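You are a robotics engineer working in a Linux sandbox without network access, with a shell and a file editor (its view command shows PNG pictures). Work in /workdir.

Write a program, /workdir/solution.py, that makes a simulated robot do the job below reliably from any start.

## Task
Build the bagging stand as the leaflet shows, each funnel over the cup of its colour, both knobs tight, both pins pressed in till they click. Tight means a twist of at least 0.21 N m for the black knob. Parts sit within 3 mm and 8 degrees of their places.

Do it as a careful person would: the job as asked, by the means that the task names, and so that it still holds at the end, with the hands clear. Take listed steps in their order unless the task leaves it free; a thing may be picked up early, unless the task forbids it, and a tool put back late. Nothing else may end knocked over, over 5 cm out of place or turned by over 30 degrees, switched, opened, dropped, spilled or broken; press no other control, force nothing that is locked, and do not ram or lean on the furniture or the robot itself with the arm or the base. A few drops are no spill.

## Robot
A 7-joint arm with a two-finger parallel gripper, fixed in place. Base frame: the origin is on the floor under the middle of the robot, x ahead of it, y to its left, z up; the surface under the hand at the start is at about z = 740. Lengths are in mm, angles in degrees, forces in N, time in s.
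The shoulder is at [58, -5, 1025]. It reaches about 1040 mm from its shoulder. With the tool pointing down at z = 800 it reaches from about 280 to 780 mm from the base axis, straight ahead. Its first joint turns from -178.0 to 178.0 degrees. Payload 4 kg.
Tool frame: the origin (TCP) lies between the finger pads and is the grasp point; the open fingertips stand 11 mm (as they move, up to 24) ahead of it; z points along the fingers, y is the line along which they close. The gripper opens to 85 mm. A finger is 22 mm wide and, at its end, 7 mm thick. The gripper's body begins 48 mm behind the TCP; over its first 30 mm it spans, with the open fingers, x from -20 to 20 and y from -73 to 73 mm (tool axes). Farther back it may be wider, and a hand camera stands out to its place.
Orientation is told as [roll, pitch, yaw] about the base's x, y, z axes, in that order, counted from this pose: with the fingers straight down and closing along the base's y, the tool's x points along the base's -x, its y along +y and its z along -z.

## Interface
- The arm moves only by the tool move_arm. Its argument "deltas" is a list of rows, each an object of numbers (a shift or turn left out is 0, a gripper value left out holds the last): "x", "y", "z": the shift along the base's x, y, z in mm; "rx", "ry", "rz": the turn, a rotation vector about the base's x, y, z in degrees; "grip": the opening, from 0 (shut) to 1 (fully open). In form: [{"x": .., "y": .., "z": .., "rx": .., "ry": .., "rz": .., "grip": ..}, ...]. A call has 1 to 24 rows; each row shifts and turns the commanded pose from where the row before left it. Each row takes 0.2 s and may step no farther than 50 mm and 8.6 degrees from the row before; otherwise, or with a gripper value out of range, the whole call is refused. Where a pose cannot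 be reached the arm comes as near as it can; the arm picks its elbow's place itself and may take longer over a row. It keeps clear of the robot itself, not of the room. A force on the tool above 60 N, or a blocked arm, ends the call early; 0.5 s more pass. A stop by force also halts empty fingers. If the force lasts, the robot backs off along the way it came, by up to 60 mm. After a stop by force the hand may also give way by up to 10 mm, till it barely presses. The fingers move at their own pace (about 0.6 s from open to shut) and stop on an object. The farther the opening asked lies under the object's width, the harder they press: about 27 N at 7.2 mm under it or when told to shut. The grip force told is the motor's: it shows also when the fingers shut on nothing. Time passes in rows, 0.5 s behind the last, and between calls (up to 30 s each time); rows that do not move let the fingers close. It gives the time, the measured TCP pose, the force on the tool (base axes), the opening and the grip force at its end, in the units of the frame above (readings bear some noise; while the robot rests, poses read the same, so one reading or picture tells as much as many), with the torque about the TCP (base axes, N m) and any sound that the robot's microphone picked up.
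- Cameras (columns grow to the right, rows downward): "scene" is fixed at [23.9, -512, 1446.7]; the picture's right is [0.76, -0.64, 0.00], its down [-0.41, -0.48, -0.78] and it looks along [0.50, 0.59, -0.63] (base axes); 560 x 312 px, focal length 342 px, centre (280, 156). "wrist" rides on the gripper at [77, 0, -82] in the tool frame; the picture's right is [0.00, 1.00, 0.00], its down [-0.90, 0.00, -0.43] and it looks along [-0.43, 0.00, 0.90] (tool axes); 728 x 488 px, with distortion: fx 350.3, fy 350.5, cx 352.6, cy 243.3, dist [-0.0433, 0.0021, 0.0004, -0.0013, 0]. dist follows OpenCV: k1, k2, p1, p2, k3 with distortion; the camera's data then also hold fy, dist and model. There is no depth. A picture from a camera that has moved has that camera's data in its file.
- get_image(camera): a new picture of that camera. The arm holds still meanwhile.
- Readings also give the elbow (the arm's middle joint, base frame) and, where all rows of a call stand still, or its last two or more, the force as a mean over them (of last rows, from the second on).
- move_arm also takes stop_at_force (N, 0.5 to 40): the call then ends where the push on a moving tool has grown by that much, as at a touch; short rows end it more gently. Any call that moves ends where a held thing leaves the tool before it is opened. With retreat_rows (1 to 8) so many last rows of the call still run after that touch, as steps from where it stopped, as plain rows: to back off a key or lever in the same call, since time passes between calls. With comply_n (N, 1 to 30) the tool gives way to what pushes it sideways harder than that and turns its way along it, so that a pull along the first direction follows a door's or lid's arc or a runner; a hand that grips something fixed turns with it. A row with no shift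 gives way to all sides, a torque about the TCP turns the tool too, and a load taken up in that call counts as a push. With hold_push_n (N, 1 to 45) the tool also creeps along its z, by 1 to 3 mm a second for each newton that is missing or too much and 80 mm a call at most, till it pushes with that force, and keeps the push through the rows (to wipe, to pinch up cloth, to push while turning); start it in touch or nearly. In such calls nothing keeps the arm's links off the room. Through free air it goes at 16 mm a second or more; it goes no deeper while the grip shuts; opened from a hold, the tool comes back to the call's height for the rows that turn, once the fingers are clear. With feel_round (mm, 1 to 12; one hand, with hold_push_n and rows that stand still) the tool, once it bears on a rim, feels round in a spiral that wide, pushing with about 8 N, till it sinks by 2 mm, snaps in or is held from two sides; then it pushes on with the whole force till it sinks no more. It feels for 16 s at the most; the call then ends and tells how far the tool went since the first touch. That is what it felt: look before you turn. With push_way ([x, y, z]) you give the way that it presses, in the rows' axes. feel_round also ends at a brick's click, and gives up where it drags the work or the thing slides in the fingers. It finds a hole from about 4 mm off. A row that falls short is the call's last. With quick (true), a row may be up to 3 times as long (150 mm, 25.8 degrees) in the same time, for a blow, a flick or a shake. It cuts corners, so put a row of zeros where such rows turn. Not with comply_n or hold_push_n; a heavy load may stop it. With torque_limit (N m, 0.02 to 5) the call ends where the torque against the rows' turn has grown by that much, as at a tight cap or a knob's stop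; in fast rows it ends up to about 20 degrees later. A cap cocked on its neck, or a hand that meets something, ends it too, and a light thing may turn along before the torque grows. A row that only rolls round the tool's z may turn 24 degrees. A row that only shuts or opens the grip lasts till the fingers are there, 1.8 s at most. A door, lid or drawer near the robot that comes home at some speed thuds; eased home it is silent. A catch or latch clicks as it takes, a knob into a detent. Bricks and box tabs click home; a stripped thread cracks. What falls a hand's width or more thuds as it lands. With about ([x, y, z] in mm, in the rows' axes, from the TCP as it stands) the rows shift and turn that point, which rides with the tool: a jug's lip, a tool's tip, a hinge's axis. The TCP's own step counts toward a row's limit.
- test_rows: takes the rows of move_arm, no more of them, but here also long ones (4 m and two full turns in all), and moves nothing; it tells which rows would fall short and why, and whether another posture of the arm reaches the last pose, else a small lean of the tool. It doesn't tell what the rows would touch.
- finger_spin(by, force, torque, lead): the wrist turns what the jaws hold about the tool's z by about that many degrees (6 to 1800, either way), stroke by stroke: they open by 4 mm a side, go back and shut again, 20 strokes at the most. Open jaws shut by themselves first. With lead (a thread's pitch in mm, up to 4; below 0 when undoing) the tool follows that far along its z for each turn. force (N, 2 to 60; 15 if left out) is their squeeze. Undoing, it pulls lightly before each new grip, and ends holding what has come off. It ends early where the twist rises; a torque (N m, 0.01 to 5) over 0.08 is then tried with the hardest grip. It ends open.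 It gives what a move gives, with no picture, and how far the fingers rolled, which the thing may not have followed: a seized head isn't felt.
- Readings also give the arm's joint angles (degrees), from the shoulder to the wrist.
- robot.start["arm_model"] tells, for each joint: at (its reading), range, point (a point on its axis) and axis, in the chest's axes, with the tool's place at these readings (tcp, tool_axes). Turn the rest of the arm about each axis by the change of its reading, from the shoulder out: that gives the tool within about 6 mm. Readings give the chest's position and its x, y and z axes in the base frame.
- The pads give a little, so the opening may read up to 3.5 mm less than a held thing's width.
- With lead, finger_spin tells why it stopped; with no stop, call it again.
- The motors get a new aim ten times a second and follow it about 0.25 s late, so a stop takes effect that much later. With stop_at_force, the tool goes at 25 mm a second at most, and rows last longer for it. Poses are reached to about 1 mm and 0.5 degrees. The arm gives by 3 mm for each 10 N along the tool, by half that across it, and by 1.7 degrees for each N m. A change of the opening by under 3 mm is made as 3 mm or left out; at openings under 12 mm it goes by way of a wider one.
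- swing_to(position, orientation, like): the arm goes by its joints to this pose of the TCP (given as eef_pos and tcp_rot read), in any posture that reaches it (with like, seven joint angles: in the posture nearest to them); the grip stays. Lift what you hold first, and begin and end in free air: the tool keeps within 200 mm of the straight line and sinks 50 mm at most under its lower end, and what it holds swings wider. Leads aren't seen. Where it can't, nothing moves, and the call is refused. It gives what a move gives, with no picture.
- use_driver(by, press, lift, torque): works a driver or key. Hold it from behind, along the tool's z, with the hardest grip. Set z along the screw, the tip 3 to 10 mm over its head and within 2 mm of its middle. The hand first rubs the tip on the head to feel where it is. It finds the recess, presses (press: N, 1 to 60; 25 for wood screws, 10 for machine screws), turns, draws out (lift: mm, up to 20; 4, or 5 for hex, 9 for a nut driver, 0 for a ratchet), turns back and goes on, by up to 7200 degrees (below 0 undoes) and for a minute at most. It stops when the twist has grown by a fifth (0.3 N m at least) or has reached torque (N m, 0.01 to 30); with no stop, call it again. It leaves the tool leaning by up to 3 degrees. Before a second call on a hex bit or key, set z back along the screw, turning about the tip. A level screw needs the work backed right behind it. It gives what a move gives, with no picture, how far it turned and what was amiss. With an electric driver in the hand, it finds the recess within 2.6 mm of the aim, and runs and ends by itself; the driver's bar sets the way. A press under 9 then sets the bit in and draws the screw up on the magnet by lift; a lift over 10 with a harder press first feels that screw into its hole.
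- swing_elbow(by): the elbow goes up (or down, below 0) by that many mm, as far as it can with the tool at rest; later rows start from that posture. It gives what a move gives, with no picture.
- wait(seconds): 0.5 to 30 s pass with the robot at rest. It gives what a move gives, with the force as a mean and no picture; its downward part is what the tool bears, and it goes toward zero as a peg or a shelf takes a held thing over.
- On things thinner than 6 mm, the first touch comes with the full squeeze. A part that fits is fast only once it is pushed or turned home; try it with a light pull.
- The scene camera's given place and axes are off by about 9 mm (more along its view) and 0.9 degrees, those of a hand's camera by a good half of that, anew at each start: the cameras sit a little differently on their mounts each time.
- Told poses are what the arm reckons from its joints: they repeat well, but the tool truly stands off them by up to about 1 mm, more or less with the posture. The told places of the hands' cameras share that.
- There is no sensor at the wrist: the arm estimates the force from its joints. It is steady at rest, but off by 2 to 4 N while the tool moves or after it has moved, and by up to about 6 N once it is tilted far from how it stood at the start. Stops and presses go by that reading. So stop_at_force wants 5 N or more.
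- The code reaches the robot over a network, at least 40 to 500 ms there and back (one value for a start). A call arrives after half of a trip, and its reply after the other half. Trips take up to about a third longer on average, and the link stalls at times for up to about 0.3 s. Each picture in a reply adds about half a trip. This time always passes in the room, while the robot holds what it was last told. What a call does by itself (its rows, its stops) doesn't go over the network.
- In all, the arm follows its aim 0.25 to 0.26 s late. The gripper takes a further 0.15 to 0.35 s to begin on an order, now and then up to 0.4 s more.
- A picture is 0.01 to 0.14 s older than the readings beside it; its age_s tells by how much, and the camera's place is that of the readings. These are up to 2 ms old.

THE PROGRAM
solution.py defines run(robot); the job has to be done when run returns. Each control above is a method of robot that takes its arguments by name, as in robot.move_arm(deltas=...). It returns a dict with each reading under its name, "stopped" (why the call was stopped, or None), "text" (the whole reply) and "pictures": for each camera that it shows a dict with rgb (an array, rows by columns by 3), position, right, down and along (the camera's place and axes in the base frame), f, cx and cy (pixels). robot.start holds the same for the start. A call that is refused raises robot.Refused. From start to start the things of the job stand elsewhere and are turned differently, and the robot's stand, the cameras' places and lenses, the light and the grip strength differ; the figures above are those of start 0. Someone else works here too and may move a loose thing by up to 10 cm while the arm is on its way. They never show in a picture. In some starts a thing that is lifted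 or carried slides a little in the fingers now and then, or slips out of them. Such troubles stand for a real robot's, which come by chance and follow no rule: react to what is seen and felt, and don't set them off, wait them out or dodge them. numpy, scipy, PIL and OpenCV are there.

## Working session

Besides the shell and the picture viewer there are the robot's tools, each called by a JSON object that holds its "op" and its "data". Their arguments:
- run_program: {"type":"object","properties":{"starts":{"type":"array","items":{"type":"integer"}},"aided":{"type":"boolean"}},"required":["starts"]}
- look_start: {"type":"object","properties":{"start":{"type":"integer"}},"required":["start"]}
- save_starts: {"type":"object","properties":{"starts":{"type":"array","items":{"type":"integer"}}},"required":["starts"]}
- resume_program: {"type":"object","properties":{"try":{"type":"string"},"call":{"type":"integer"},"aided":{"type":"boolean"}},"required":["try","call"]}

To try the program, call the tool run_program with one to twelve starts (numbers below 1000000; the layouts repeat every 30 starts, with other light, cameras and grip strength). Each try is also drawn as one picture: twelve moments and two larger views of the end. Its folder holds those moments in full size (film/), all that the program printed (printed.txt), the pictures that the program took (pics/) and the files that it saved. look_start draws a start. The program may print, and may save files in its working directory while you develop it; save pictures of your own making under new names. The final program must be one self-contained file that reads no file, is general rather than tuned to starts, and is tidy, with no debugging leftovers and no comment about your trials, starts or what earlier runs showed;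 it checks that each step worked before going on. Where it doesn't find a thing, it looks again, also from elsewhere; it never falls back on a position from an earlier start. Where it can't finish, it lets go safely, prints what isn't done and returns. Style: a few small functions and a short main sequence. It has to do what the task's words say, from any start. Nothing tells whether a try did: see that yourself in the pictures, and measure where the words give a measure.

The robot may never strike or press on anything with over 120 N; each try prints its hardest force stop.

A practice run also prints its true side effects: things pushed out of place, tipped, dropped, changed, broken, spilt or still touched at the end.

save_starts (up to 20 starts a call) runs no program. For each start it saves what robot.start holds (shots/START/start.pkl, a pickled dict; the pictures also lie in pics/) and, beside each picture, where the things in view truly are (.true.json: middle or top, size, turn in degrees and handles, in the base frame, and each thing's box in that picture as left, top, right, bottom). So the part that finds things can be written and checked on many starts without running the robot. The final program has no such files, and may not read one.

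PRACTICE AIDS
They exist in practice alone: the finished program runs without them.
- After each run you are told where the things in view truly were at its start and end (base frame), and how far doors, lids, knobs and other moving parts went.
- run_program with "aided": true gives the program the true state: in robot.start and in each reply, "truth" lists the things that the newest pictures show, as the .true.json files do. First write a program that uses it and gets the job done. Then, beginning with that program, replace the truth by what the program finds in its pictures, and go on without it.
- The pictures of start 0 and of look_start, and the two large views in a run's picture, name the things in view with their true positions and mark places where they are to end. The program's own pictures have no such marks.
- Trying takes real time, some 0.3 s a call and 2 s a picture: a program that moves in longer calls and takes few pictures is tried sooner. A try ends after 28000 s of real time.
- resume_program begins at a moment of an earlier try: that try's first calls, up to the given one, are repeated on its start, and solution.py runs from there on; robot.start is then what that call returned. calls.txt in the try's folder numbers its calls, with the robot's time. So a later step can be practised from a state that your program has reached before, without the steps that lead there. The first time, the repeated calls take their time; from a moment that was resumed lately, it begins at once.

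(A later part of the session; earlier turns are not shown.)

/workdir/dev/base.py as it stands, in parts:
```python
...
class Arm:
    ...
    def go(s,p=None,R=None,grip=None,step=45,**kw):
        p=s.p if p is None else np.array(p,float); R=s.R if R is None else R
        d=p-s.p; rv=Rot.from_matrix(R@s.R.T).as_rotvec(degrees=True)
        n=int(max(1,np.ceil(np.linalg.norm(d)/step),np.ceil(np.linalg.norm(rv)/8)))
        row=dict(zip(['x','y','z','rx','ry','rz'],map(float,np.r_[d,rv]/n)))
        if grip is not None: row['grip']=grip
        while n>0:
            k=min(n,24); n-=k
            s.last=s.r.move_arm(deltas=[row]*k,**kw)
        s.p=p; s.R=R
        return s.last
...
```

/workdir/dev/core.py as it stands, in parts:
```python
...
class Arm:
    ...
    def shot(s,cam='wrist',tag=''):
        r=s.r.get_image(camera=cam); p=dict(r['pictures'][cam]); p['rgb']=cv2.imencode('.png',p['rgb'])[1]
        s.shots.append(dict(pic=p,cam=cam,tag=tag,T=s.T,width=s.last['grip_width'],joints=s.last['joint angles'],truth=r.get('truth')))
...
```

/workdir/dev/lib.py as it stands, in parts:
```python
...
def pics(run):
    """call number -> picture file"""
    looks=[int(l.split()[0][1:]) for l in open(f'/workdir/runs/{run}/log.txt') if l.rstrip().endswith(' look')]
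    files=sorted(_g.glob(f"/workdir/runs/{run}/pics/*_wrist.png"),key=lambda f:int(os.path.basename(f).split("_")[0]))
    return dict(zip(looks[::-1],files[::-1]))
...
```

View /workdir/runs/055_start1017/film.png

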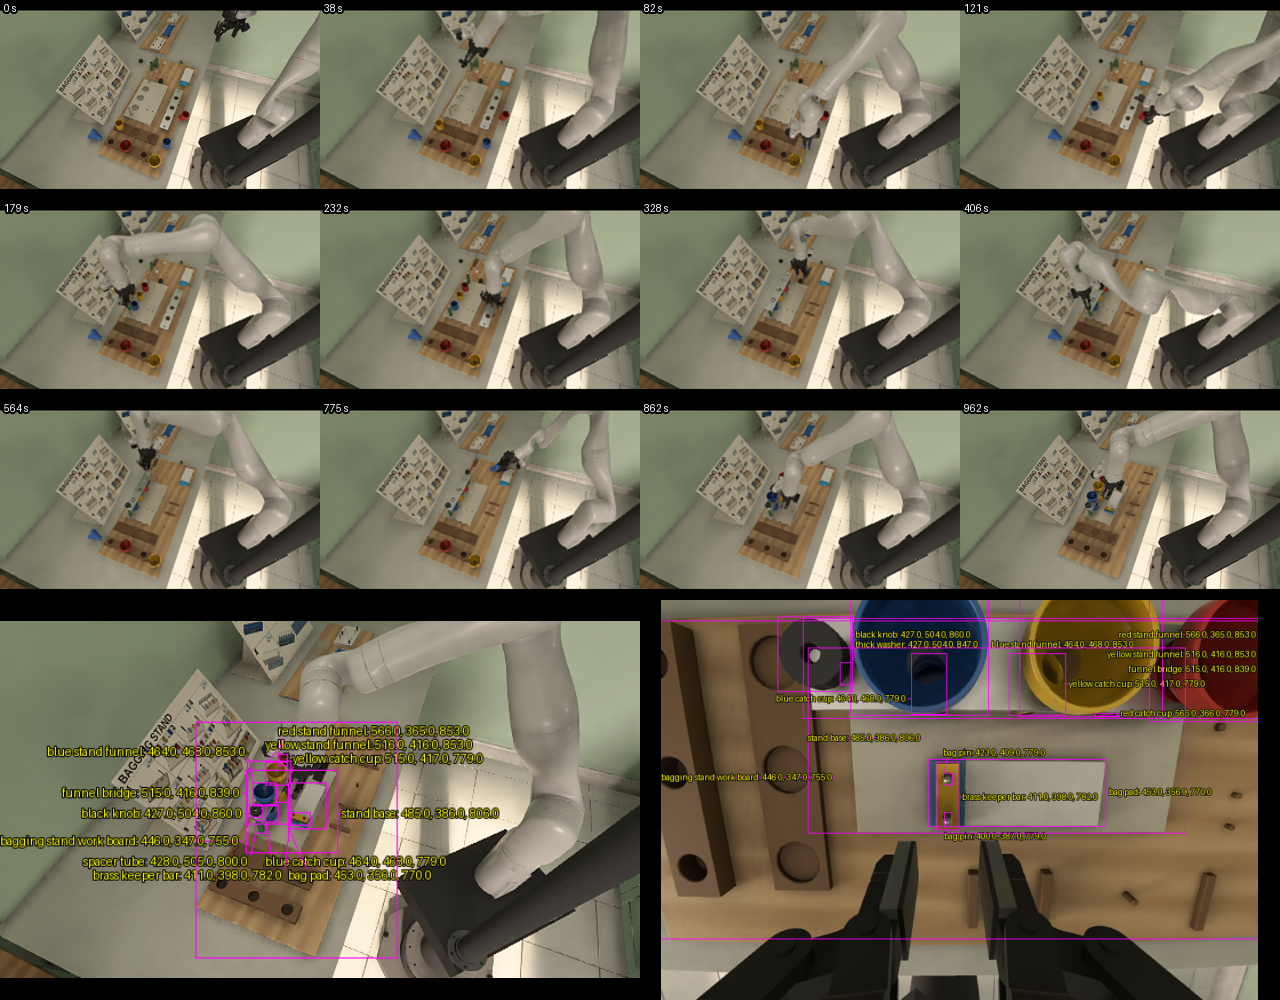

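{"op": "run_program", "data": {"starts": [1020,1021,1022,1023]}}

```text
start 1020: the program ran to its end; ended at 913 s after 465 calls; force stops 0; side effects: none; picture: runs/056_start1020/film.png
truly, at the start (base frame, mm): funnel bridge middle [360.0, 130.0, 765.0], turned -90.0 degrees; blue catch cup middle [490.0, 335.0, 777.0], turned -90.0 degrees; blue stand funnel middle [563.0, 393.0, 780.0], turned -172.0 degrees; yellow catch cup middle [664.0, 466.0, 766.0], turned 96.0 degrees; yellow stand funnel middle [342.0, 490.0, 779.0], turned -107.0 degrees; red catch cup middle [333.0, 374.0, 775.0], turned -36.0 degrees; red stand funnel middle [524.0, 514.0, 770.0], turned 106.0 degrees; spacer tube middle [629.0, -36.0, 775.0], turned -55.0 degrees; thick washer middle [530.0, -60.0, 753.0], turned -90.0 degrees; spacer tube middle [633.0, 92.0, 775.0], turned -81.0 degrees; thick washer middle [681.0, -155.0, 744.0], turned 74.0 degrees; bag pad middle [350.0, -130.0, 762.0], turned -90.0 degrees; brass keeper bar middle [424.0, -165.0, 755.0], turned -27.0 degrees; black knob middle [772.0, -169.0, 749.0], turned 175.0 degrees; black knob middle [289.0, -170.0, 750.0], turned -117.0 degrees; bag pin middle [590.0, -158.0, 777.0], turned -90.0 degrees
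truly, at the end (base frame, mm): funnel bridge middle [558.0, 130.0, 839.0], turned -90.0 degrees; blue catch cup middle [558.0, 202.0, 779.0], turned -69.0 degrees; blue stand funnel middle [558.0, 202.0, 853.0], turned -158.0 degrees; yellow catch cup middle [558.0, 129.0, 779.0], turned 69.0 degrees; yellow stand funnel middle [558.0, 130.0, 853.0], turned -119.0 degrees; red catch cup middle [558.0, 58.0, 779.0], turned -28.0 degrees; red stand funnel middle [558.0, 58.0, 853.0], turned 112.0 degrees; spacer tube middle [558.0, 6.0, 800.0], turned -45.0 degrees; thick washer middle [558.0, 254.0, 847.0], turned -166.0 degrees; bag pad middle [471.0, 131.0, 770.0], turned -91.0 degrees; brass keeper bar middle [473.0, 190.0, 782.0], turned -90.0 degrees; black knob middle [558.0, 254.0, 860.0], turned 87.0 degrees; black knob middle [557.0, 6.0, 860.0], turned 34.0 degrees; bag pin middle [488.0, 190.0, 779.0], turned -60.0 degrees; bag pin middle [456.0, 190.0, 779.0], turned -30.0 degrees; bagging stand work board middle [460.0, 130.0, 755.0], turned -90.0 degrees
The stand is built.

start 1021: the program ran to its end; ended at 1002 s after 479 calls; force stops 0; side effects: none; picture: runs/056_start1021/film.png
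truly, at the start (base frame, mm): funnel bridge middle [410.0, 30.0, 765.0], turned -90.0 degrees; blue catch cup middle [540.0, 235.0, 777.0], turned -90.0 degrees; blue stand funnel middle [707.0, 380.0, 770.0], turned -32.0 degrees; yellow catch cup middle [630.0, 235.0, 777.0], turned -90.0 degrees; yellow stand funnel middle [484.0, 375.0, 779.0], turned -51.0 degrees; red catch cup middle [385.0, 249.0, 775.0], turned -23.0 degrees; red stand funnel middle [361.0, 373.0, 779.0], turned -74.0 degrees; spacer tube middle [795.0, -203.0, 775.0], turned -17.0 degrees; thick washer middle [675.0, -341.0, 749.0], turned -65.0 degrees; spacer tube middle [855.0, -230.0, 775.0], turned 146.0 degrees; thick washer middle [745.0, -225.0, 744.0], turned -64.0 degrees; bag pad middle [400.0, -230.0, 762.0], turned -90.0 degrees; brass keeper bar middle [585.0, -352.0, 752.0], turned -8.0 degrees; black knob middle [584.0, -247.0, 758.0], turned -44.0 degrees; black knob middle [528.0, -354.0, 752.0], turned -134.0 degrees; bag pin middle [640.0, -258.0, 777.0], turned -90.0 degrees
truly, at the end (base frame, mm): funnel bridge middle [609.0, 31.0, 839.0], turned -90.0 degrees; blue catch cup middle [608.0, 104.0, 779.0], turned -51.0 degrees; blue stand funnel middle [609.0, 103.0, 853.0], turned -22.0 degrees; yellow catch cup middle [609.0, 31.0, 779.0], turned -111.0 degrees; yellow stand funnel middle [608.0, 31.0, 853.0], turned -51.0 degrees; red catch cup middle [609.0, -41.0, 779.0], turned -125.0 degrees; red stand funnel middle [609.0, -41.0, 853.0], turned -174.0 degrees; spacer tube middle [609.0, -93.0, 800.0], turned 83.0 degrees; spacer tube middle [609.0, 155.0, 800.0], turned -18.0 degrees; thick washer middle [609.0, 154.0, 847.0], turned -63.0 degrees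; bag pad middle [521.0, 31.0, 770.0], turned -91.0 degrees; brass keeper bar middle [523.0, 90.0, 782.0], turned 90.0 degrees; black knob middle [608.0, 155.0, 860.0], turned -24.0 degrees; black knob middle [609.0, -93.0, 860.0], turned -50.0 degrees; bag pin middle [539.0, 91.0, 779.0], turned -44.0 degrees; bag pin middle [507.0, 91.0, 779.0], turned -16.0 degrees
The stand is built.

start 1022: the program ran to its end; ended at 3681 s after 1675 calls; force stops 0; side effects: none; picture: runs/056_start1022/film.png
truly, at the start (base frame, mm): funnel bridge middle [375.0, 276.0, 765.0], turned -45.0 degrees; blue catch cup middle [322.0, 513.0, 777.0], turned -45.0 degrees; blue stand funnel middle [313.0, 737.0, 770.0], turned 38.0 degrees; yellow catch cup middle [385.0, 576.0, 777.0], turned -45.0 degrees; yellow stand funnel middle [168.0, 431.0, 779.0], turned -93.0 degrees; red catch cup middle [131.0, 577.0, 771.0], turned 21.0 degrees; red stand funnel middle [235.0, 618.0, 779.0], turned -150.0 degrees; spacer tube middle [682.0, 383.0, 761.0], turned -101.0 degrees; thick washer middle [711.0, 313.0, 750.0], turned 118.0 degrees; spacer tube middle [751.0, 151.0, 784.0], turned -179.0 degrees; thick washer middle [783.0, 336.0, 744.0], turned -130.0 degrees; bag pad middle [551.0, 85.0, 762.0], turned -45.0 degrees; brass keeper bar middle [614.0, 127.0, 755.0], turned -159.0 degrees; black knob middle [852.0, 278.0, 749.0], turned 76.0 degrees; black knob middle [698.0, 84.0, 758.0], turned -23.0 degrees; stand base middle [484.0, 385.0, 806.0], turned -45.0 degrees
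truly, at the end (base frame, mm): funnel bridge middle [515.0, 416.0, 839.0], turned -45.0 degrees; blue catch cup middle [463.0, 466.0, 779.0], turned 3.0 degrees; blue stand funnel middle [313.0, 737.0, 770.0], turned 38.0 degrees; yellow catch cup middle [515.0, 416.0, 779.0], turned -60.0 degrees; yellow stand funnel middle [168.0, 431.0, 779.0], turned -93.0 degrees; red catch cup middle [566.0, 364.0, 779.0], turned -84.0 degrees; red stand funnel middle [235.0, 618.0, 779.0], turned -150.0 degrees; spacer tube middle [602.0, 328.0, 800.0], turned -135.0 degrees; thick washer middle [426.0, 503.0, 847.0], turned 99.0 degrees; spacer tube middle [426.0, 502.0, 800.0], turned -136.0 degrees; thick washer middle [776.0, 347.0, 744.0], turned -129.0 degrees; bag pad middle [551.0, 85.0, 762.0], turned -45.0 degrees; brass keeper bar middle [615.0, 127.0, 755.0], turned -159.0 degrees; black knob middle [852.0, 278.0, 749.0], turned 76.0 degrees; black knob middle [698.0, 84.0, 758.0], turned -23.0 degrees; bag pin middle [741.0, 235.0, 777.0], turned -45.0 degrees
the right tube is not in the fingers; trying again
stopped on the way: stopped in row 8: the held thing left the tool; the commanded pose is now the measured one; trying again
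the left washer is not in the fingers; trying again
found no way to take the left washer; trying again
the left washer is not in the fingers; trying again
the right washer is not where it seemed to be; trying again
found no way to take the right washer; trying again
the right washer is not where it seemed to be; trying again
the right washer is not where it seemed to be; trying again
the right washer is not where it seemed to be; trying again
the right washer is not where it seemed to be; trying again
the right washer is not where it seemed to be; trying again
the right washer is not where it seemed to be; trying again
found no way to take the right washer; trying again
the right washer is not where it seemed to be; trying again
the right washer is not where it seemed to be; trying again
found no way to take the right washer; trying again
the right washer was not found; trying again
the right washer is not where it seemed to be; trying again
the right washer is not where it seemed to be; trying again
the right washer is not where it seemed to be; trying again
the right washer is not where it seemed to be; trying again
the right washer is not where it seemed to be; trying again
the right washer is not where it seemed to be; trying again
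the right washer is not where it seemed to be; trying again
the right washer was not found; trying again
the right washer is not where it seemed to be; trying again
Stopped: the right washer could not be fitted. Not fitted: right washer, left knob, right knob, blue funnel, yellow funnel, red funnel, far pin, near pin, pad, keeper.

start 1023: the program ran to its end; ended at 1255 s after 601 calls; force stops 0; side effects: none; picture: runs/056_start1023/film.png
truly, at the start (base frame, mm): funnel bridge middle [339.0, 240.0, 765.0], turned -45.0 degrees; blue catch cup middle [190.0, 278.0, 770.0], turned -48.0 degrees; blue stand funnel middle [338.0, 662.0, 770.0], turned -139.0 degrees; yellow catch cup middle [350.0, 541.0, 777.0], turned -45.0 degrees; yellow stand funnel middle [123.0, 373.0, 779.0], turned -130.0 degrees; red catch cup middle [223.0, 414.0, 777.0], turned -45.0 degrees; red stand funnel middle [20.0, 523.0, 761.0], turned 43.0 degrees; spacer tube middle [762.0, 325.0, 775.0], turned -114.0 degrees; thick washer middle [665.0, 166.0, 753.0], turned 106.0 degrees; spacer tube middle [853.0, 275.0, 775.0], turned -176.0 degrees; thick washer middle [721.0, 117.0, 753.0], turned 57.0 degrees; bag pad middle [516.0, 50.0, 762.0], turned -45.0 degrees; brass keeper bar middle [636.0, 33.0, 755.0], turned 124.0 degrees; black knob middle [744.0, 262.0, 749.0], turned 5.0 degrees; black knob middle [513.0, 163.0, 758.0], turned 59.0 degrees; bag pin middle [706.0, 199.0, 777.0], turned -45.0 degrees
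truly, at the end (base frame, mm): funnel bridge middle [479.0, 380.0, 839.0], turned -45.0 degrees; blue catch cup middle [428.0, 432.0, 779.0], turned -105.0 degrees; blue stand funnel middle [429.0, 432.0, 853.0], turned -108.0 degrees; yellow catch cup middle [479.0, 381.0, 779.0], turned -57.0 degrees; yellow stand funnel middle [478.0, 381.0, 853.0], turned 155.0 degrees; red catch cup middle [529.0, 329.0, 779.0], turned -127.0 degrees; red stand funnel middle [529.0, 330.0, 853.0], turned -131.0 degrees; spacer tube middle [565.0, 292.0, 800.0], turned -167.0 degrees; bag pad middle [417.0, 320.0, 770.0], turned -45.0 degrees; brass keeper bar middle [375.0, 362.0, 782.0], turned 136.0 degrees; black knob middle [566.0, 293.0, 860.0], turned -32.0 degrees; black knob middle [391.0, 468.0, 860.0], turned 93.0 degrees; bag pin middle [387.0, 374.0, 781.0], turned -56.0 degrees; bag pin middle [365.0, 351.0, 779.0], turned 30.0 degrees; bagging stand work board middle [410.0, 311.0, 755.0], turned -45.0 degrees; stand base middle [449.0, 351.0, 806.0], turned -45.0 degrees
the far pin is not home; trying again
no clear way; trying again
no clear way; trying again
the far pin is not in the fingers; trying again
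The stand is built.
```

```bash
cd /workdir
ls runs/056_start1022 runs/056_start1023; ls runs/056_start1022/pics | grep png | tr '\n' ' ' | sed 's/_wrist.png//g' | cut -c1-2500; echo; ls runs/056_start1023/pics | grep png | tr '\n' ' ' | sed 's/_wrist.png//g'; echo; tail -190 runs/056_start1023/calls.txt | tr '\n' ';' | sed 's/ s / /g; s/move_arm/m/g; s/get_image/IMG/g'
```

```text
runs/056_start1022:
calls.txt
film
film.png
pics
printed.txt
solution.py

runs/056_start1023:
calls.txt
film
film.png
pics
printed.txt
solution.py
000_scene.png 000 005 008 010 013 021 023 026 028 031 033 036 038 041 043 046 049 058 060 066 069 077 080 086 089 091 093 096 1002 1004 1006 1008 1010 1012 1014 1016 1018 1020 1022 1024 1026 1028 1034 1036 1038 1041 1043 1045 1047 1049 104 1051 1053 1055 1057 1059 1061 1063 1065 1067 1069 106 1071 1073 1076 1078 1080 1083 1085 1087 1089 1091 1093 1095 1097 1099 1101 1103 1106 1108 1110 1112 1114 1116 1118 1120 1122 1124 1126 1128 112 1130 1132 1134 1136 1138 1142 1144 1146 1148 1150 1152 1154 1156 1158 1160 1162 1164 1166 1168 116 1170 1172 1174 1177 1179 1181 1183 1185 1187 1189 1191 1193 1195 1197 1199 1201 1203 1206 1208 1210 1213 1218 1220 1222 1224 1226 1228 1230 1232 1234 1236 1238 1240 1242 1244 1246 1248 124 1251 1253 1255 1257 1259 1261 1263 1265 1267 1269 126 1271 1273 1276 1278 1280 1282 1284 1287 1289 1291 1293 1295 1297 1299 1301 1303 1305 1307 1309 1311 1313 1315 1317 1319 1322 1324 1326 1328 1330 1332 1334 1336 1338 1341 1343 1345 1347 1349 1351 1353 1355 1358 1364 1366 1368 136 1370 1372 1374 1376 1378 1380 1382 1384 1386 1388 138 1390 1392 1394 1397 1399 1401 1403 1405 1408 140 1410 1412 1414 1416 1418 1420 1422 1424 1426 1428 1430 1433 1435 1437 1439 143 1441 1443 1445 1447 1449 1451 1453 1455 1457 1459 1461 1463 1465 1468 146 1470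 1472 1474 1476 1478 1480 1482 1485 1487 1489 1491 1493 1495 1497 1499 1501 1504 1506 1508 1512 1514 1516 1518 1520 1522 1524 1526 1528 152 1530 1532 1534 1536 1538 1541 1543 1545 1547 1549 1551 1553 1555 1557 1559 1562 1564 1566 1568 1570 1572 1574 1577 1579 1581 1583 1585 1587 1589 1591 1593 1595 1597 1599 159 1601 1603 1605 1607 1609 1612 1614 1616 1618 161 1620 1622 1624 1626 1628 1630 1632 1634 1636 1638 1641 1643 1645 1648 164 1650 1652 1654 1656 1658 1660 1662 1664 1666 1668 1670 1672 1674 1677 1679 167 1681 1683 1685 1687 1689 1691 1693 1695 1697 1699 1701 1703 1705 1707 1711 1714 1716 1718 1720 1722 1724 1727 1729 1731 1733 1735 1737 1739 1741 1743 1745 1747 185 187 190 192 194 196 199 212 222 228 230 238 240 250 252 254 256 258 260 262 269 271 276 279 286 288 290 292 294 296 300 302 304 306 308 310 313 333 335 337 339 341 343 345 356 362 364 366 368 375 378 383 385 387 389 392 395 397 399 401 403 406 408 410 413 415 417 419 421 423 425 427 429 431 433 436 438 440 443 445 447 449 451 453 456 458 460 463 465 467 469 471 473 475 477 479 481 483 485 488 490 493 495 497 499 501 503 505 507 509 511 513 515 518 520 522 524 526 529 531 533 535 537 540 542 544 546 548 550 552 554 556 558 560 562 566 568 570 572

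000_scene.png 000 004 006 009 011 013 016 018 020 023 025 027 030 032 035 038 040 042 045 053 056 065 067 075 078 086 089 097 100 110 113 120 122 129 132 138 140 150 152 159 162 169 171 179 181 189 192 199 201 207 209 215 218 226 294 297 303 309 317 319 330 380 382 388 390 396 398 404 407 413 415 417 419 426 434 437 442 444 451 453 459 462 483 485 487 489 491 493 496 498 508 515 517 519 526 534 536 538 544 546 548 555 558 566 572 574 576 582 591 594 600 603 609 611 618 621 628 630 636 638 645 648 654 
411 825.0 IMG;412 825.9 m;413 826.7 m;414 826.8 IMG;415 827.8 m;416 831.4 m;417 833.0 m;418 849.8 m;419 852.4 m;420 855.4 m;421 858.0 m;422 859.8 m;423 861.3 m;424 863.0 m;425 863.8 m;426 864.6 m;427 867.0 m;428 868.2 m;429 872.6 m;430 873.9 m;431 874.9 m;432 876.4 m;433 877.9 m;434 878.0 IMG;435 879.6 m;436 879.7 IMG;437 881.3 m;438 881.4 IMG;439 887.2 m;440 887.4 IMG;441 888.9 m;442 889.0 IMG;443 890.5 m;444 890.6 IMG;445 899.6 m;446 899.7 IMG;447 933.4 m;448 933.5 IMG;449 934.3 m;450 935.1 m;451 937.8 m;452 939.7 m;453 940.9 m;454 942.3 m;455 943.4 m;456 944.5 m;457 946.5 m;458 946.6 IMG;459 947.6 m;460 951.2 m;461 952.4 m;462 953.8 m;463 957.3 m;464 957.4 IMG;465 959.0 m;466 959.1 IMG;467 960.4 m;468 960.5 IMG;469 991.5 m;470 993.6 swing_to;471 1001.2 swing_to;472 1003.2 swing_to;473 1004.9 m;474 1005.0 IMG;475 1005.9 m;476 1008.5 m;477 1009.7 m;478 1011.3 m;479 1012.4 m;480 1017.9 m;481 1019.5 m;482 1019.6 IMG;483 1021.1 m;484 1021.2 IMG;485 1022.9 m;486 1023.0 IMG;487 1031.8 m;488 1032.8 m;489 1035.4 swing_to;490 1037.8 swing_to;491 1038.8 m;492 1038.9 IMG;493 1040.5 m;494 1040.6 IMG;495 1042.2 m;496 1042.3 IMG;497 1045.4 m;498 1046.7 swing_to;499 1049.0 swing_to;500 1051.3 swing_to;501 1052.5 swing_to;502 1053.8 m;503 1053.8 IMG;504 1087.7 m;505 1087.8 IMG;506 1088.6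 m;507 1091.3 m;508 1093.3 m;509 1094.5 m;510 1095.9 m;511 1101.3 m;512 1105.4 m;513 1105.5 IMG;514 1106.3 m;515 1109.8 m;516 1111.0 m;517 1112.4 m;518 1117.0 m;519 1117.1 IMG;520 1118.7 m;521 1118.8 IMG;522 1120.1 m;523 1120.2 IMG;524 1136.1 m;525 1136.9 m;526 1139.1 m;527 1142.3 swing_to;528 1144.7 m;529 1144.8 IMG;530 1145.6 m;531 1147.2 m;532 1149.8 m;533 1151.4 m;534 1152.6 m;535 1154.8 m;536 1159.5 m;537 1159.6 IMG;538 1160.5 m;539 1161.3 m;540 1161.4 IMG;541 1162.4 m;542 1166.4 m;543 1168.6 m;544 1170.2 m;545 1171.6 m;546 1171.7 IMG;547 1177.6 m;548 1179.0 m;549 1179.1 IMG;550 1180.0 m;551 1182.6 m;552 1183.8 m;553 1185.2 m;554 1189.4 m;555 1189.5 IMG;556 1190.5 m;557 1190.5 IMG;558 1191.5 m;559 1194.9 m;560 1196.5 m;561 1198.7 m;562 1200.3 m;563 1201.8 m;564 1202.1 IMG;565 1206.7 m;566 1206.8 IMG;567 1207.7 m;568 1208.5 m;569 1211.1 m;570 1212.8 m;571 1214.2 m;572 1217.2 m;573 1217.2 IMG;574 1218.3 m;575 1218.4 IMG;576 1219.4 m;577 1220.2 m;578 1225.5 m;579 1226.7 m;580 1228.1 m;581 1228.2 IMG;582 1232.3 m;583 1232.4 IMG;584 1233.3 m;585 1234.1 m;586 1236.7 m;587 1238.0 m;588 1239.4 m;589 1242.6 m;590 1242.7 IMG;591 1243.6 m;592 1244.4 m;593 1244.5 IMG;594 1245.5 m;595 1246.3 m;596 1251.0 m;597 1252.2 m;598 1253.7 m;599 1253.8 IMG;600 1255.1 m;
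```

View /workdir/runs/056_start1022/film.png

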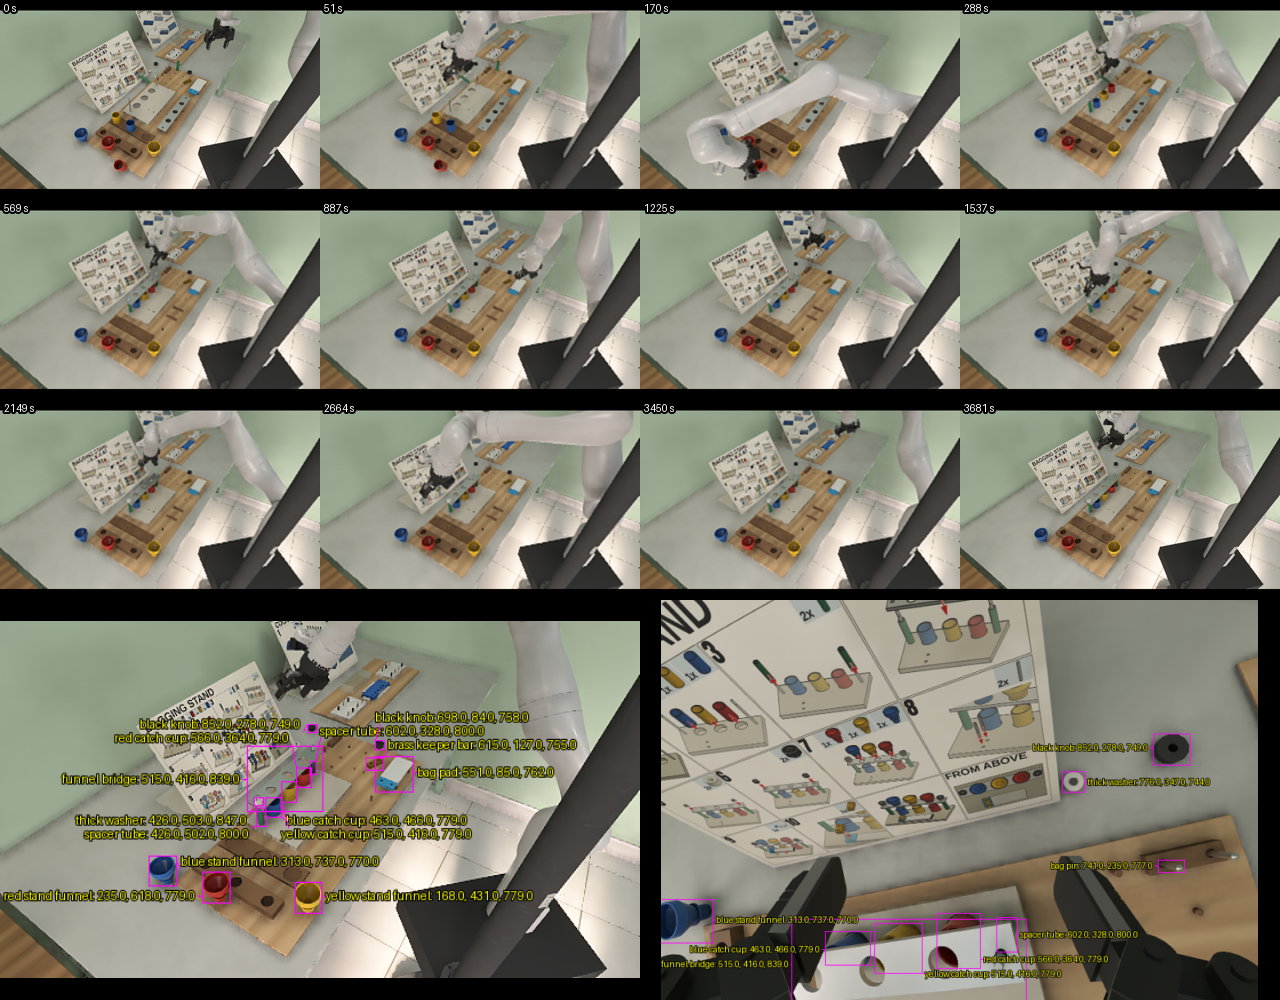

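```bash
cd /workdir && cat dev/src/60_plan.py; grep -n "LEAFLET" dev/src/20_models.py dev/src/40_find.py
```

```text
# ---------------------------------------------------------------- planning grasps

@dataclass(frozen=True, eq=False)
class Kind:
    """How a kind of part is handled. It is held across its own y axis, spun about its z as the hold says."""
    entry: float            # how far above its seat it begins to engage
    holds: tuple            # (x, z, spin): where the pads take it, best first
    depths: tuple           # how far the fingertips reach past that point, best first
    lean: float             # the most that the hand may lean when it sets the part in
    reversible: bool = False
    sides: tuple = (0,)     # how far off the pads' middle that point may lie
    rights: tuple = ()      # tilts from which it falls flat by itself
    cant: float = 0         # how far it is rolled towards the robot on the way in, to keep the hand off the bridge


OFF_MIDDLE = (0, 4, -4, 7, -7)
KINDS = {CUP: Kind(12, ((0, 14, 0), (0, 4, 0)), (12, 6), 25),
         TUBE: Kind(ROD_TOP - BASE_TOP, ((0, 22, 0), (0, 8, 0), (0, -8, 0)), (14, 7, 3, 0), 25, True),
         BRIDGE: Kind(ROD_TOP - BASE_TOP - 70, ((0, 0, 0),), (9, 2.5), 15, True),
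         WASHER: Kind(ROD_TOP - BRIDGE_TOP, ((0, 0, 0),), (2.8, 1, -1), 15, True, OFF_MIDDLE, (22, 45)),
         KNOB: Kind(8, ((0, 3, 0),), (7, 4, 1), 0, False, OFF_MIDDLE),
         FUNNEL: Kind(20, ((0, 23, 0), (0, -25, 0)), (12, 6), 25),
         PIN: Kind(12, ((0, 16, 0), (0, 2, 0), (0, -14, 0)), (10, 7, 5, 2, 1), 55, False, (0, 9, -9)),
         PAD: Kind(40, tuple((x, 0, spin) for x in (-36, 36) for spin in (0, 180)), (3, 1), 35, cant=5.5),
         KEEPER: Kind(29, ((0, 0, 0), (0, 0, 90)), (4.5, 2.5, 0.5), 25, True, OFF_MIDDLE, (20, 38))}
RELEASE = 7     # how much the fingers open to let go
SPOUT = 26      # the width of a funnel's narrow end
LEANS = sorted({side * lean for lean in (0, 12, 24, 35, 45, 55, 66, 78, 90, 102, 114, 125, 135, 145) for side in (-1, 1)})


@dataclass(frozen=True, eq=False)
class Grasp:
    tool: np.ndarray        # in the part's frame
    width: float
    lean: float = 0
    cost: float = 0
    firm: bool = True       # whether the part can be pushed into a hole with it


@dataclass
class Plan:
    grasp: Grasp
    opening: float          # of the fingers on the way to the part
    pick: np.ndarray        # the tool's pose on the part
    place: np.ndarray       # the tool's pose with the part at its goal
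    cost: float

    @property
    def goal(self):
        return self.place @ inv(self.grasp.tool)


@lru_cache(maxsize=None)
def symmetries(shape):
    """The turns that leave a part as it is."""
    spins = range(0, 360, 15) if isinstance(shape, Lathe) else (0,) if shape is PAD else (0, 180)
    flips = (0, 180) if KINDS[shape].reversible else (0,)
    return np.array([pose(rotation=turn(flip * X) @ turn(spin * Z)) for flip in flips for spin in spins])


@lru_cache(maxsize=None)
def grasps(shape):
    """All ways to hold a kind of part, cheapest first."""
    kind, found = KINDS[shape], []
    for (i, (x, z, spin)), (j, depth), lean, side in itertools.product(enumerate(kind.holds), enumerate(kind.depths),
                                                                       LEANS, kind.sides):
        width = SPOUT if shape is FUNNEL and z < 0 else round(2 * abs(turn(spin * Z)[:, 1]) @ shape.half)
        tool = pose((x, 0, z), turn(spin * Z) @ turn(lean * Y) @ TOOL_DOWN) @ pose((side, 0, depth - fingertip(width)))
        if room_for(tool, hand_skin(width + 4), [Thing("part", shape, np.eye(4))], 3) >= 0:
            shaft = apply(inv(tool), np.outer(np.arange(-25, 24), Z))
            firm = shape is not PIN or (abs(shaft) < (11, 1, fingertip(width))).all(1).sum() > 11
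            found.append(Grasp(tool, width, lean, 0.3 * i + 0.6 * j + abs(lean) / 20 + abs(side) / 7 + 2 * (not firm), firm))
    return sorted(found, key=lambda grasp: grasp.cost)


def hidden_share(part, tool, obstacles):
    """How much of a part the obstacles hide from the hand camera, or nearly so."""
    points, eyes = part.corners[::1 + len(part.corners) // 16], apply(tool, CAMERA_AT + np.outer((-14, 0, 14), Y))
    near = [thing for thing in obstacles if thing.bounds[1][2] > part.place[2] and thing.distance(part.place) < 100]
    return np.mean([np.any([np.zeros(len(points), bool)] + [thing.hides(points, eye) for thing in near], 0) for eye in eyes])


def plausible(tools, width, obstacles):
    """Which of the tool poses point down enough and keep the hand's corners out of the large obstacles."""
    corners = np.vstack([part.corners for part in hand(width) if isinstance(part.shape, Block)])
    kept = np.flatnonzero(tools[:, 2, 2] < -0.53)
    for thing in [thing for thing in obstacles if thing.shape.half.max() > 130]:
        points = corners @ tools[kept, :3, :3].transpose(0, 2, 1) + tools[kept, None, :3, 3]
        kept = kept[thing.distance(points).min(1) > 0.5]
    return kept


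def best_tool(part, poses, grasp, opening, ways, obstacles):
    """Of these poses of a grasped part, the hand's most comfortable one with room for the fingers and the ways out."""
    best, tools = (np.inf, None), poses @ grasp.tool
    shut, opened = hand_skin(grasp.width), hand_skin(round(opening))
    body, fingers = opened[opened[:, 2] < -15], opened[opened[:, 2] >= -15]
    rated = [(posture(tools[k])[1] + (angle_between(tools[k, :3, 2], -Z) / 50) ** 2, k)
             for k in plausible(tools, grasp.width, obstacles)]
    for cost, k in sorted(rated):
        if cost + 0.1 >= best[0]:
            break
        tool, thing = tools[k], replace(part, pose=poses[k])
        checks = [(tool, shut, obstacles)] + [(way(tool), opened, [*obstacles, thing]) for way in ways]
        if all(room_for(*check, 3) >= 0 and np.isfinite(posture(check[0])[1]) for check in checks):
            tall = [other for other in obstacles if other.bounds[1][2] > apply(tool, fingers[:, :3])[:, 2].min()]
            cost += (12 - min(room_for(way(tool), body, obstacles, 12) for way in ways)) / 6
            cost += (5 - room_for(tool, fingers, tall, 5)) / 3 + 3 * hidden_share(thing, ways[-1](tool), obstacles)
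            best = min(best, (cost, tool), key=lambda option: option[0])
    return best


def raised(height):
    return lambda tool: pose(height * Z) @ tool


def drawn_back(distance):
    return lambda tool: tool @ pose(-distance * Z)


def placing(part, goals, obstacles, entry=0, most_lean=180):
    """Gives a function that tells, for a grasp, the cost and the tool's pose to set the part at the best of the goals."""
    ways_out = [raised(h) for h in (entry + 25, *np.linspace(0, entry + 10, 2 + int(entry / 15)))]
    poses = (np.reshape(goals, (-1, 1, 4, 4)) @ symmetries(part.shape)).reshape(-1, 4, 4)

    @lru_cache(maxsize=None)
    def place(grasp):
        allowed = poses[(abs(grasp.lean) <= most_lean) & (grasp.firm | (poses[:, 2, 2] < 0.5))]
        return best_tool(part, allowed, grasp, grasp.width + RELEASE, ways_out, obstacles)

    return place


def plan_move(part, place, obstacles, failed=()):
    """The best way to take a part and to place it, or None. Grasps that have failed before count as dearer."""
    best, ways_in = None, [raised(20)] + [drawn_back(d) for d in (0, 15, 45)]
    for grasp, gap in itertools.product(grasps(part.shape), (16, 8)):
        cost = grasp.cost + (16 - gap) / 8 + 1.5 * failed.count(grasp)
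        if best and cost + 0.3 >= best.cost or place(grasp)[1] is None:
            continue
        cost += place(grasp)[0]
        if best is None or cost < best.cost:
            extra, pick = best_tool(part, part.pose @ symmetries(part.shape), grasp, grasp.width + gap, ways_in, obstacles)
            if pick is not None and (best is None or cost + extra < best.cost):
                best = Plan(grasp, grasp.width + gap, pick, place(grasp)[1], cost + extra)
    return best


def roomy_spots(bench, obstacles):
    """The few spots on the base or the board with most room round them, each with what it lies on and what stands up."""
    found = []
    for support in (BASE, BOARD):
        top = support.bounds[1][2]
        spots = np.array([(x, y, top) for x in range(-340, 341, 10) for y in range(-130, 131, 10)])
        spots = spots[(abs(support.local(spots)) < support.shape.half + (-35, -35, 1)).all(1)]
        higher = [thing for thing in obstacles if thing.bounds[1][2] > bench.board[2, 3] + top + 2]
        above = apply(bench.board, spots + np.array([12, 60, 110])[:, None, None] * Z)
        rooms = np.min([thing.distance(above).min(0) for thing in higher]
                       + [norm(above[0] - spot, axis=1) - 15 for spot in bench.uneven], 0)
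        comforts = np.minimum(rooms, 90) - abs(norm(above[0, :, :2], axis=1) - 540) / 8
        found += [(comfort, spot, support, higher) for comfort, spot, room in zip(comforts, spots, rooms) if room > 30]
    chosen = []
    for _, *option in sorted(found, key=lambda option: -option[0]):
        chosen += [option] if len(chosen) < 4 and all(norm(option[0] - other[0]) > 60 for other in chosen) else []
    return chosen


def free_spots(part, tilts, bench, obstacles):
    """Poses, a little above the ground, in which the part can be left with one of these tilts."""
    holders = [bench.board @ stored.pose for stored in STORED if stored.name == part.name and tilts[0] == 0]
    if holders:
        return holders
    axes = [Y] if isinstance(part.shape, Lathe) else [X, Y]
    ways = [turn(yaw * Z) @ turn(tilt * axis) for tilt in tilts for axis in axes
            for yaw in range(0, 360, 45 if tilt or len(axes) > 1 else 360)]
    skin, found = np.pad(part.shape.skin(8), ((0, 0), (0, 1))), []
    for (spot, support, higher), way in itertools.product(roomy_spots(bench, obstacles), ways):
        there = pose(spot + (3 - (part.shape.hull @ way.T)[:, 2].min()) * Z, way)
        foot = apply(there, part.shape.hull * 1.15) * (1, 1, 0) + (spot[2] - 4) * Z
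        if np.mean(support.distance(foot) < 0) > 0.97 and room_for(bench.board @ there, skin, higher) > 12:
            found.append(bench.board @ there)
    return found


def ledges(bench):
    """Poses in which a pin lies with its point well out over an edge, where the fingers can get round it."""
    edges = ([(bench.base, (side * 142, y, BASE_TOP), side * X) for side in (-1, 1) for y in (-5, 25)]
             + [(bench.base, (x, -27, BASE_TOP), -Y) for x in (30, 100)]
             + [(bench.board, (-300 + side * 22, y, 31), side * X) for side in (-1, 1) for y in (-15, 75)]
             + [(bench.board, (310, 130 + side * 10, 24.5), side * Y) for side in (-1, 1)])
    return [frame @ pose(edge - 7 * out + 6 * Z, turn_onto(Z, out)) for frame, edge, out in edges]


def canted(seat, shape):
    """The pose in which a part is brought onto its seat."""
    cant = KINDS[shape].cant
    return seat @ pose(shape.half[1] * np.sin(np.radians(cant)) * Z, turn(cant * X))


def plan_staging(part, to_seat, bench, obstacles, failed):
    """A plan that stands the part up on a free spot or, failing that, lays it down where it is easiest to go on from."""
    def onward_cost(goal):
        there = replace(part, pose=raised(-3)(goal))
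        plan = plan_move(there, to_seat if part.shape is PIN else uprights[-1], obstacles)
        return plan.cost if plan else 99

    if not plan_move(part, lambda grasp: (0, grasp.tool), obstacles):
        return None
    tilts = 0, *KINDS[part.shape].rights
    uprights = [placing(part, free_spots(part, [tilt], bench, obstacles), obstacles) for tilt in tilts]
    plan = None
    for upright in uprights:
        plan = plan or plan_move(part, upright, obstacles, failed)
    if plan:
        return plan
    skin = np.pad(part.shape.skin(8), ((0, 0), (0, 1)))
    edges = [goal for goal in ledges(bench) if part.shape is PIN and room_for(goal, skin, obstacles) > 2]
    ranked = sorted(free_spots(part, [90], bench, obstacles) + edges, key=onward_cost)
    for goals in (ranked[:2], ranked[2:6], ranked[6:]):
        plan = plan or plan_move(part, placing(part, goals, obstacles), obstacles, failed)
    return plan


def plan_part(part, seat, bench, failed=()):
    """A plan that sets the part on its seat, else one that leaves it where it is easier to take, or None. Tells which."""
    kind = KINDS[part.shape]
    to_seat = placing(part, [canted(seat, part.shape)], bench.obstacles(part), kind.entry, kind.lean)
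    for grazable in (0, 1.2):
        obstacles = [replace(thing, grazable=grazable) for thing in bench.obstacles(part)]
        direct = plan_move(part, to_seat, obstacles, failed)
        plan = direct or plan_staging(part, to_seat, bench, obstacles, failed)
        if plan:
            break
    return plan, plan is direct


def plan_drag(part, obstacles):
    """The poses in which the shut fingertips, laid on a hemmed-in part, draw it towards the open, or None."""
    def crowding(shift):
        return np.maximum(20 - np.min([wall.distance(skin + shift) for wall in walls], 0), 0).sum()

    skin, walls = part.skin(3), [thing for thing in obstacles if thing.bounds[1][2] > part.place[2] + 2]
    way = 20 * min([turn(yaw * Z)[0] for yaw in range(0, 360, 15)], key=crowding)
    tops = skin[skin[:, 2] > skin[:, 2].max() - 2]
    touch = tops[norm(tops - part.place, axis=1).argmin()] + fingertip(0) * Z
    for tool in sorted([pose(touch, turn(yaw * Z) @ TOOL_DOWN) for yaw in range(0, 360, 30)], key=lambda t: posture(t)[1]):
        tools = [pose(share * way) @ tool for share in np.linspace(0, 1, 10)]
        if all(np.isfinite(posture(end)[1]) and room_for(end, hand_skin(0), obstacles, 3) >= 0 for end in tools[::3]):
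            return tools


dev/src/20_models.py:43:LEAFLET_SLOPE = pose((0, 0, 2), turn(62 * X))
dev/src/20_models.py:44:LEAFLET_GRID = ([((x, -140, 1), (x, 126, 1)) for x in (-203, -101.5, 0, 101.5, 203)]
dev/src/20_models.py:46:LEAFLET = Thing("leaflet", Block((420, 297, 2), lines=LEAFLET_GRID), LEAFLET_SLOPE @ pose((0, 148.5, -1)))
dev/src/20_models.py:47:BEHIND_LEAFLET = Thing("leaflet", Block((420, 297, 200)), LEAFLET_SLOPE @ pose((0, 148.5, -102)))
dev/src/20_models.py:48:FUNNELS_ON_LEAFLET = [apply(LEAFLET_SLOPE, ring(5, 0, 12)[:, :3] + (x, 62, 0)) for x in (127, 150, 173)]
dev/src/40_find.py:102:    return slide_search(views, LEAFLET, board @ pose((0, 215, 0)), ranges)
dev/src/40_find.py:109:                   for view in views for colour, spot in zip(order, FUNNELS_ON_LEAFLET))
```

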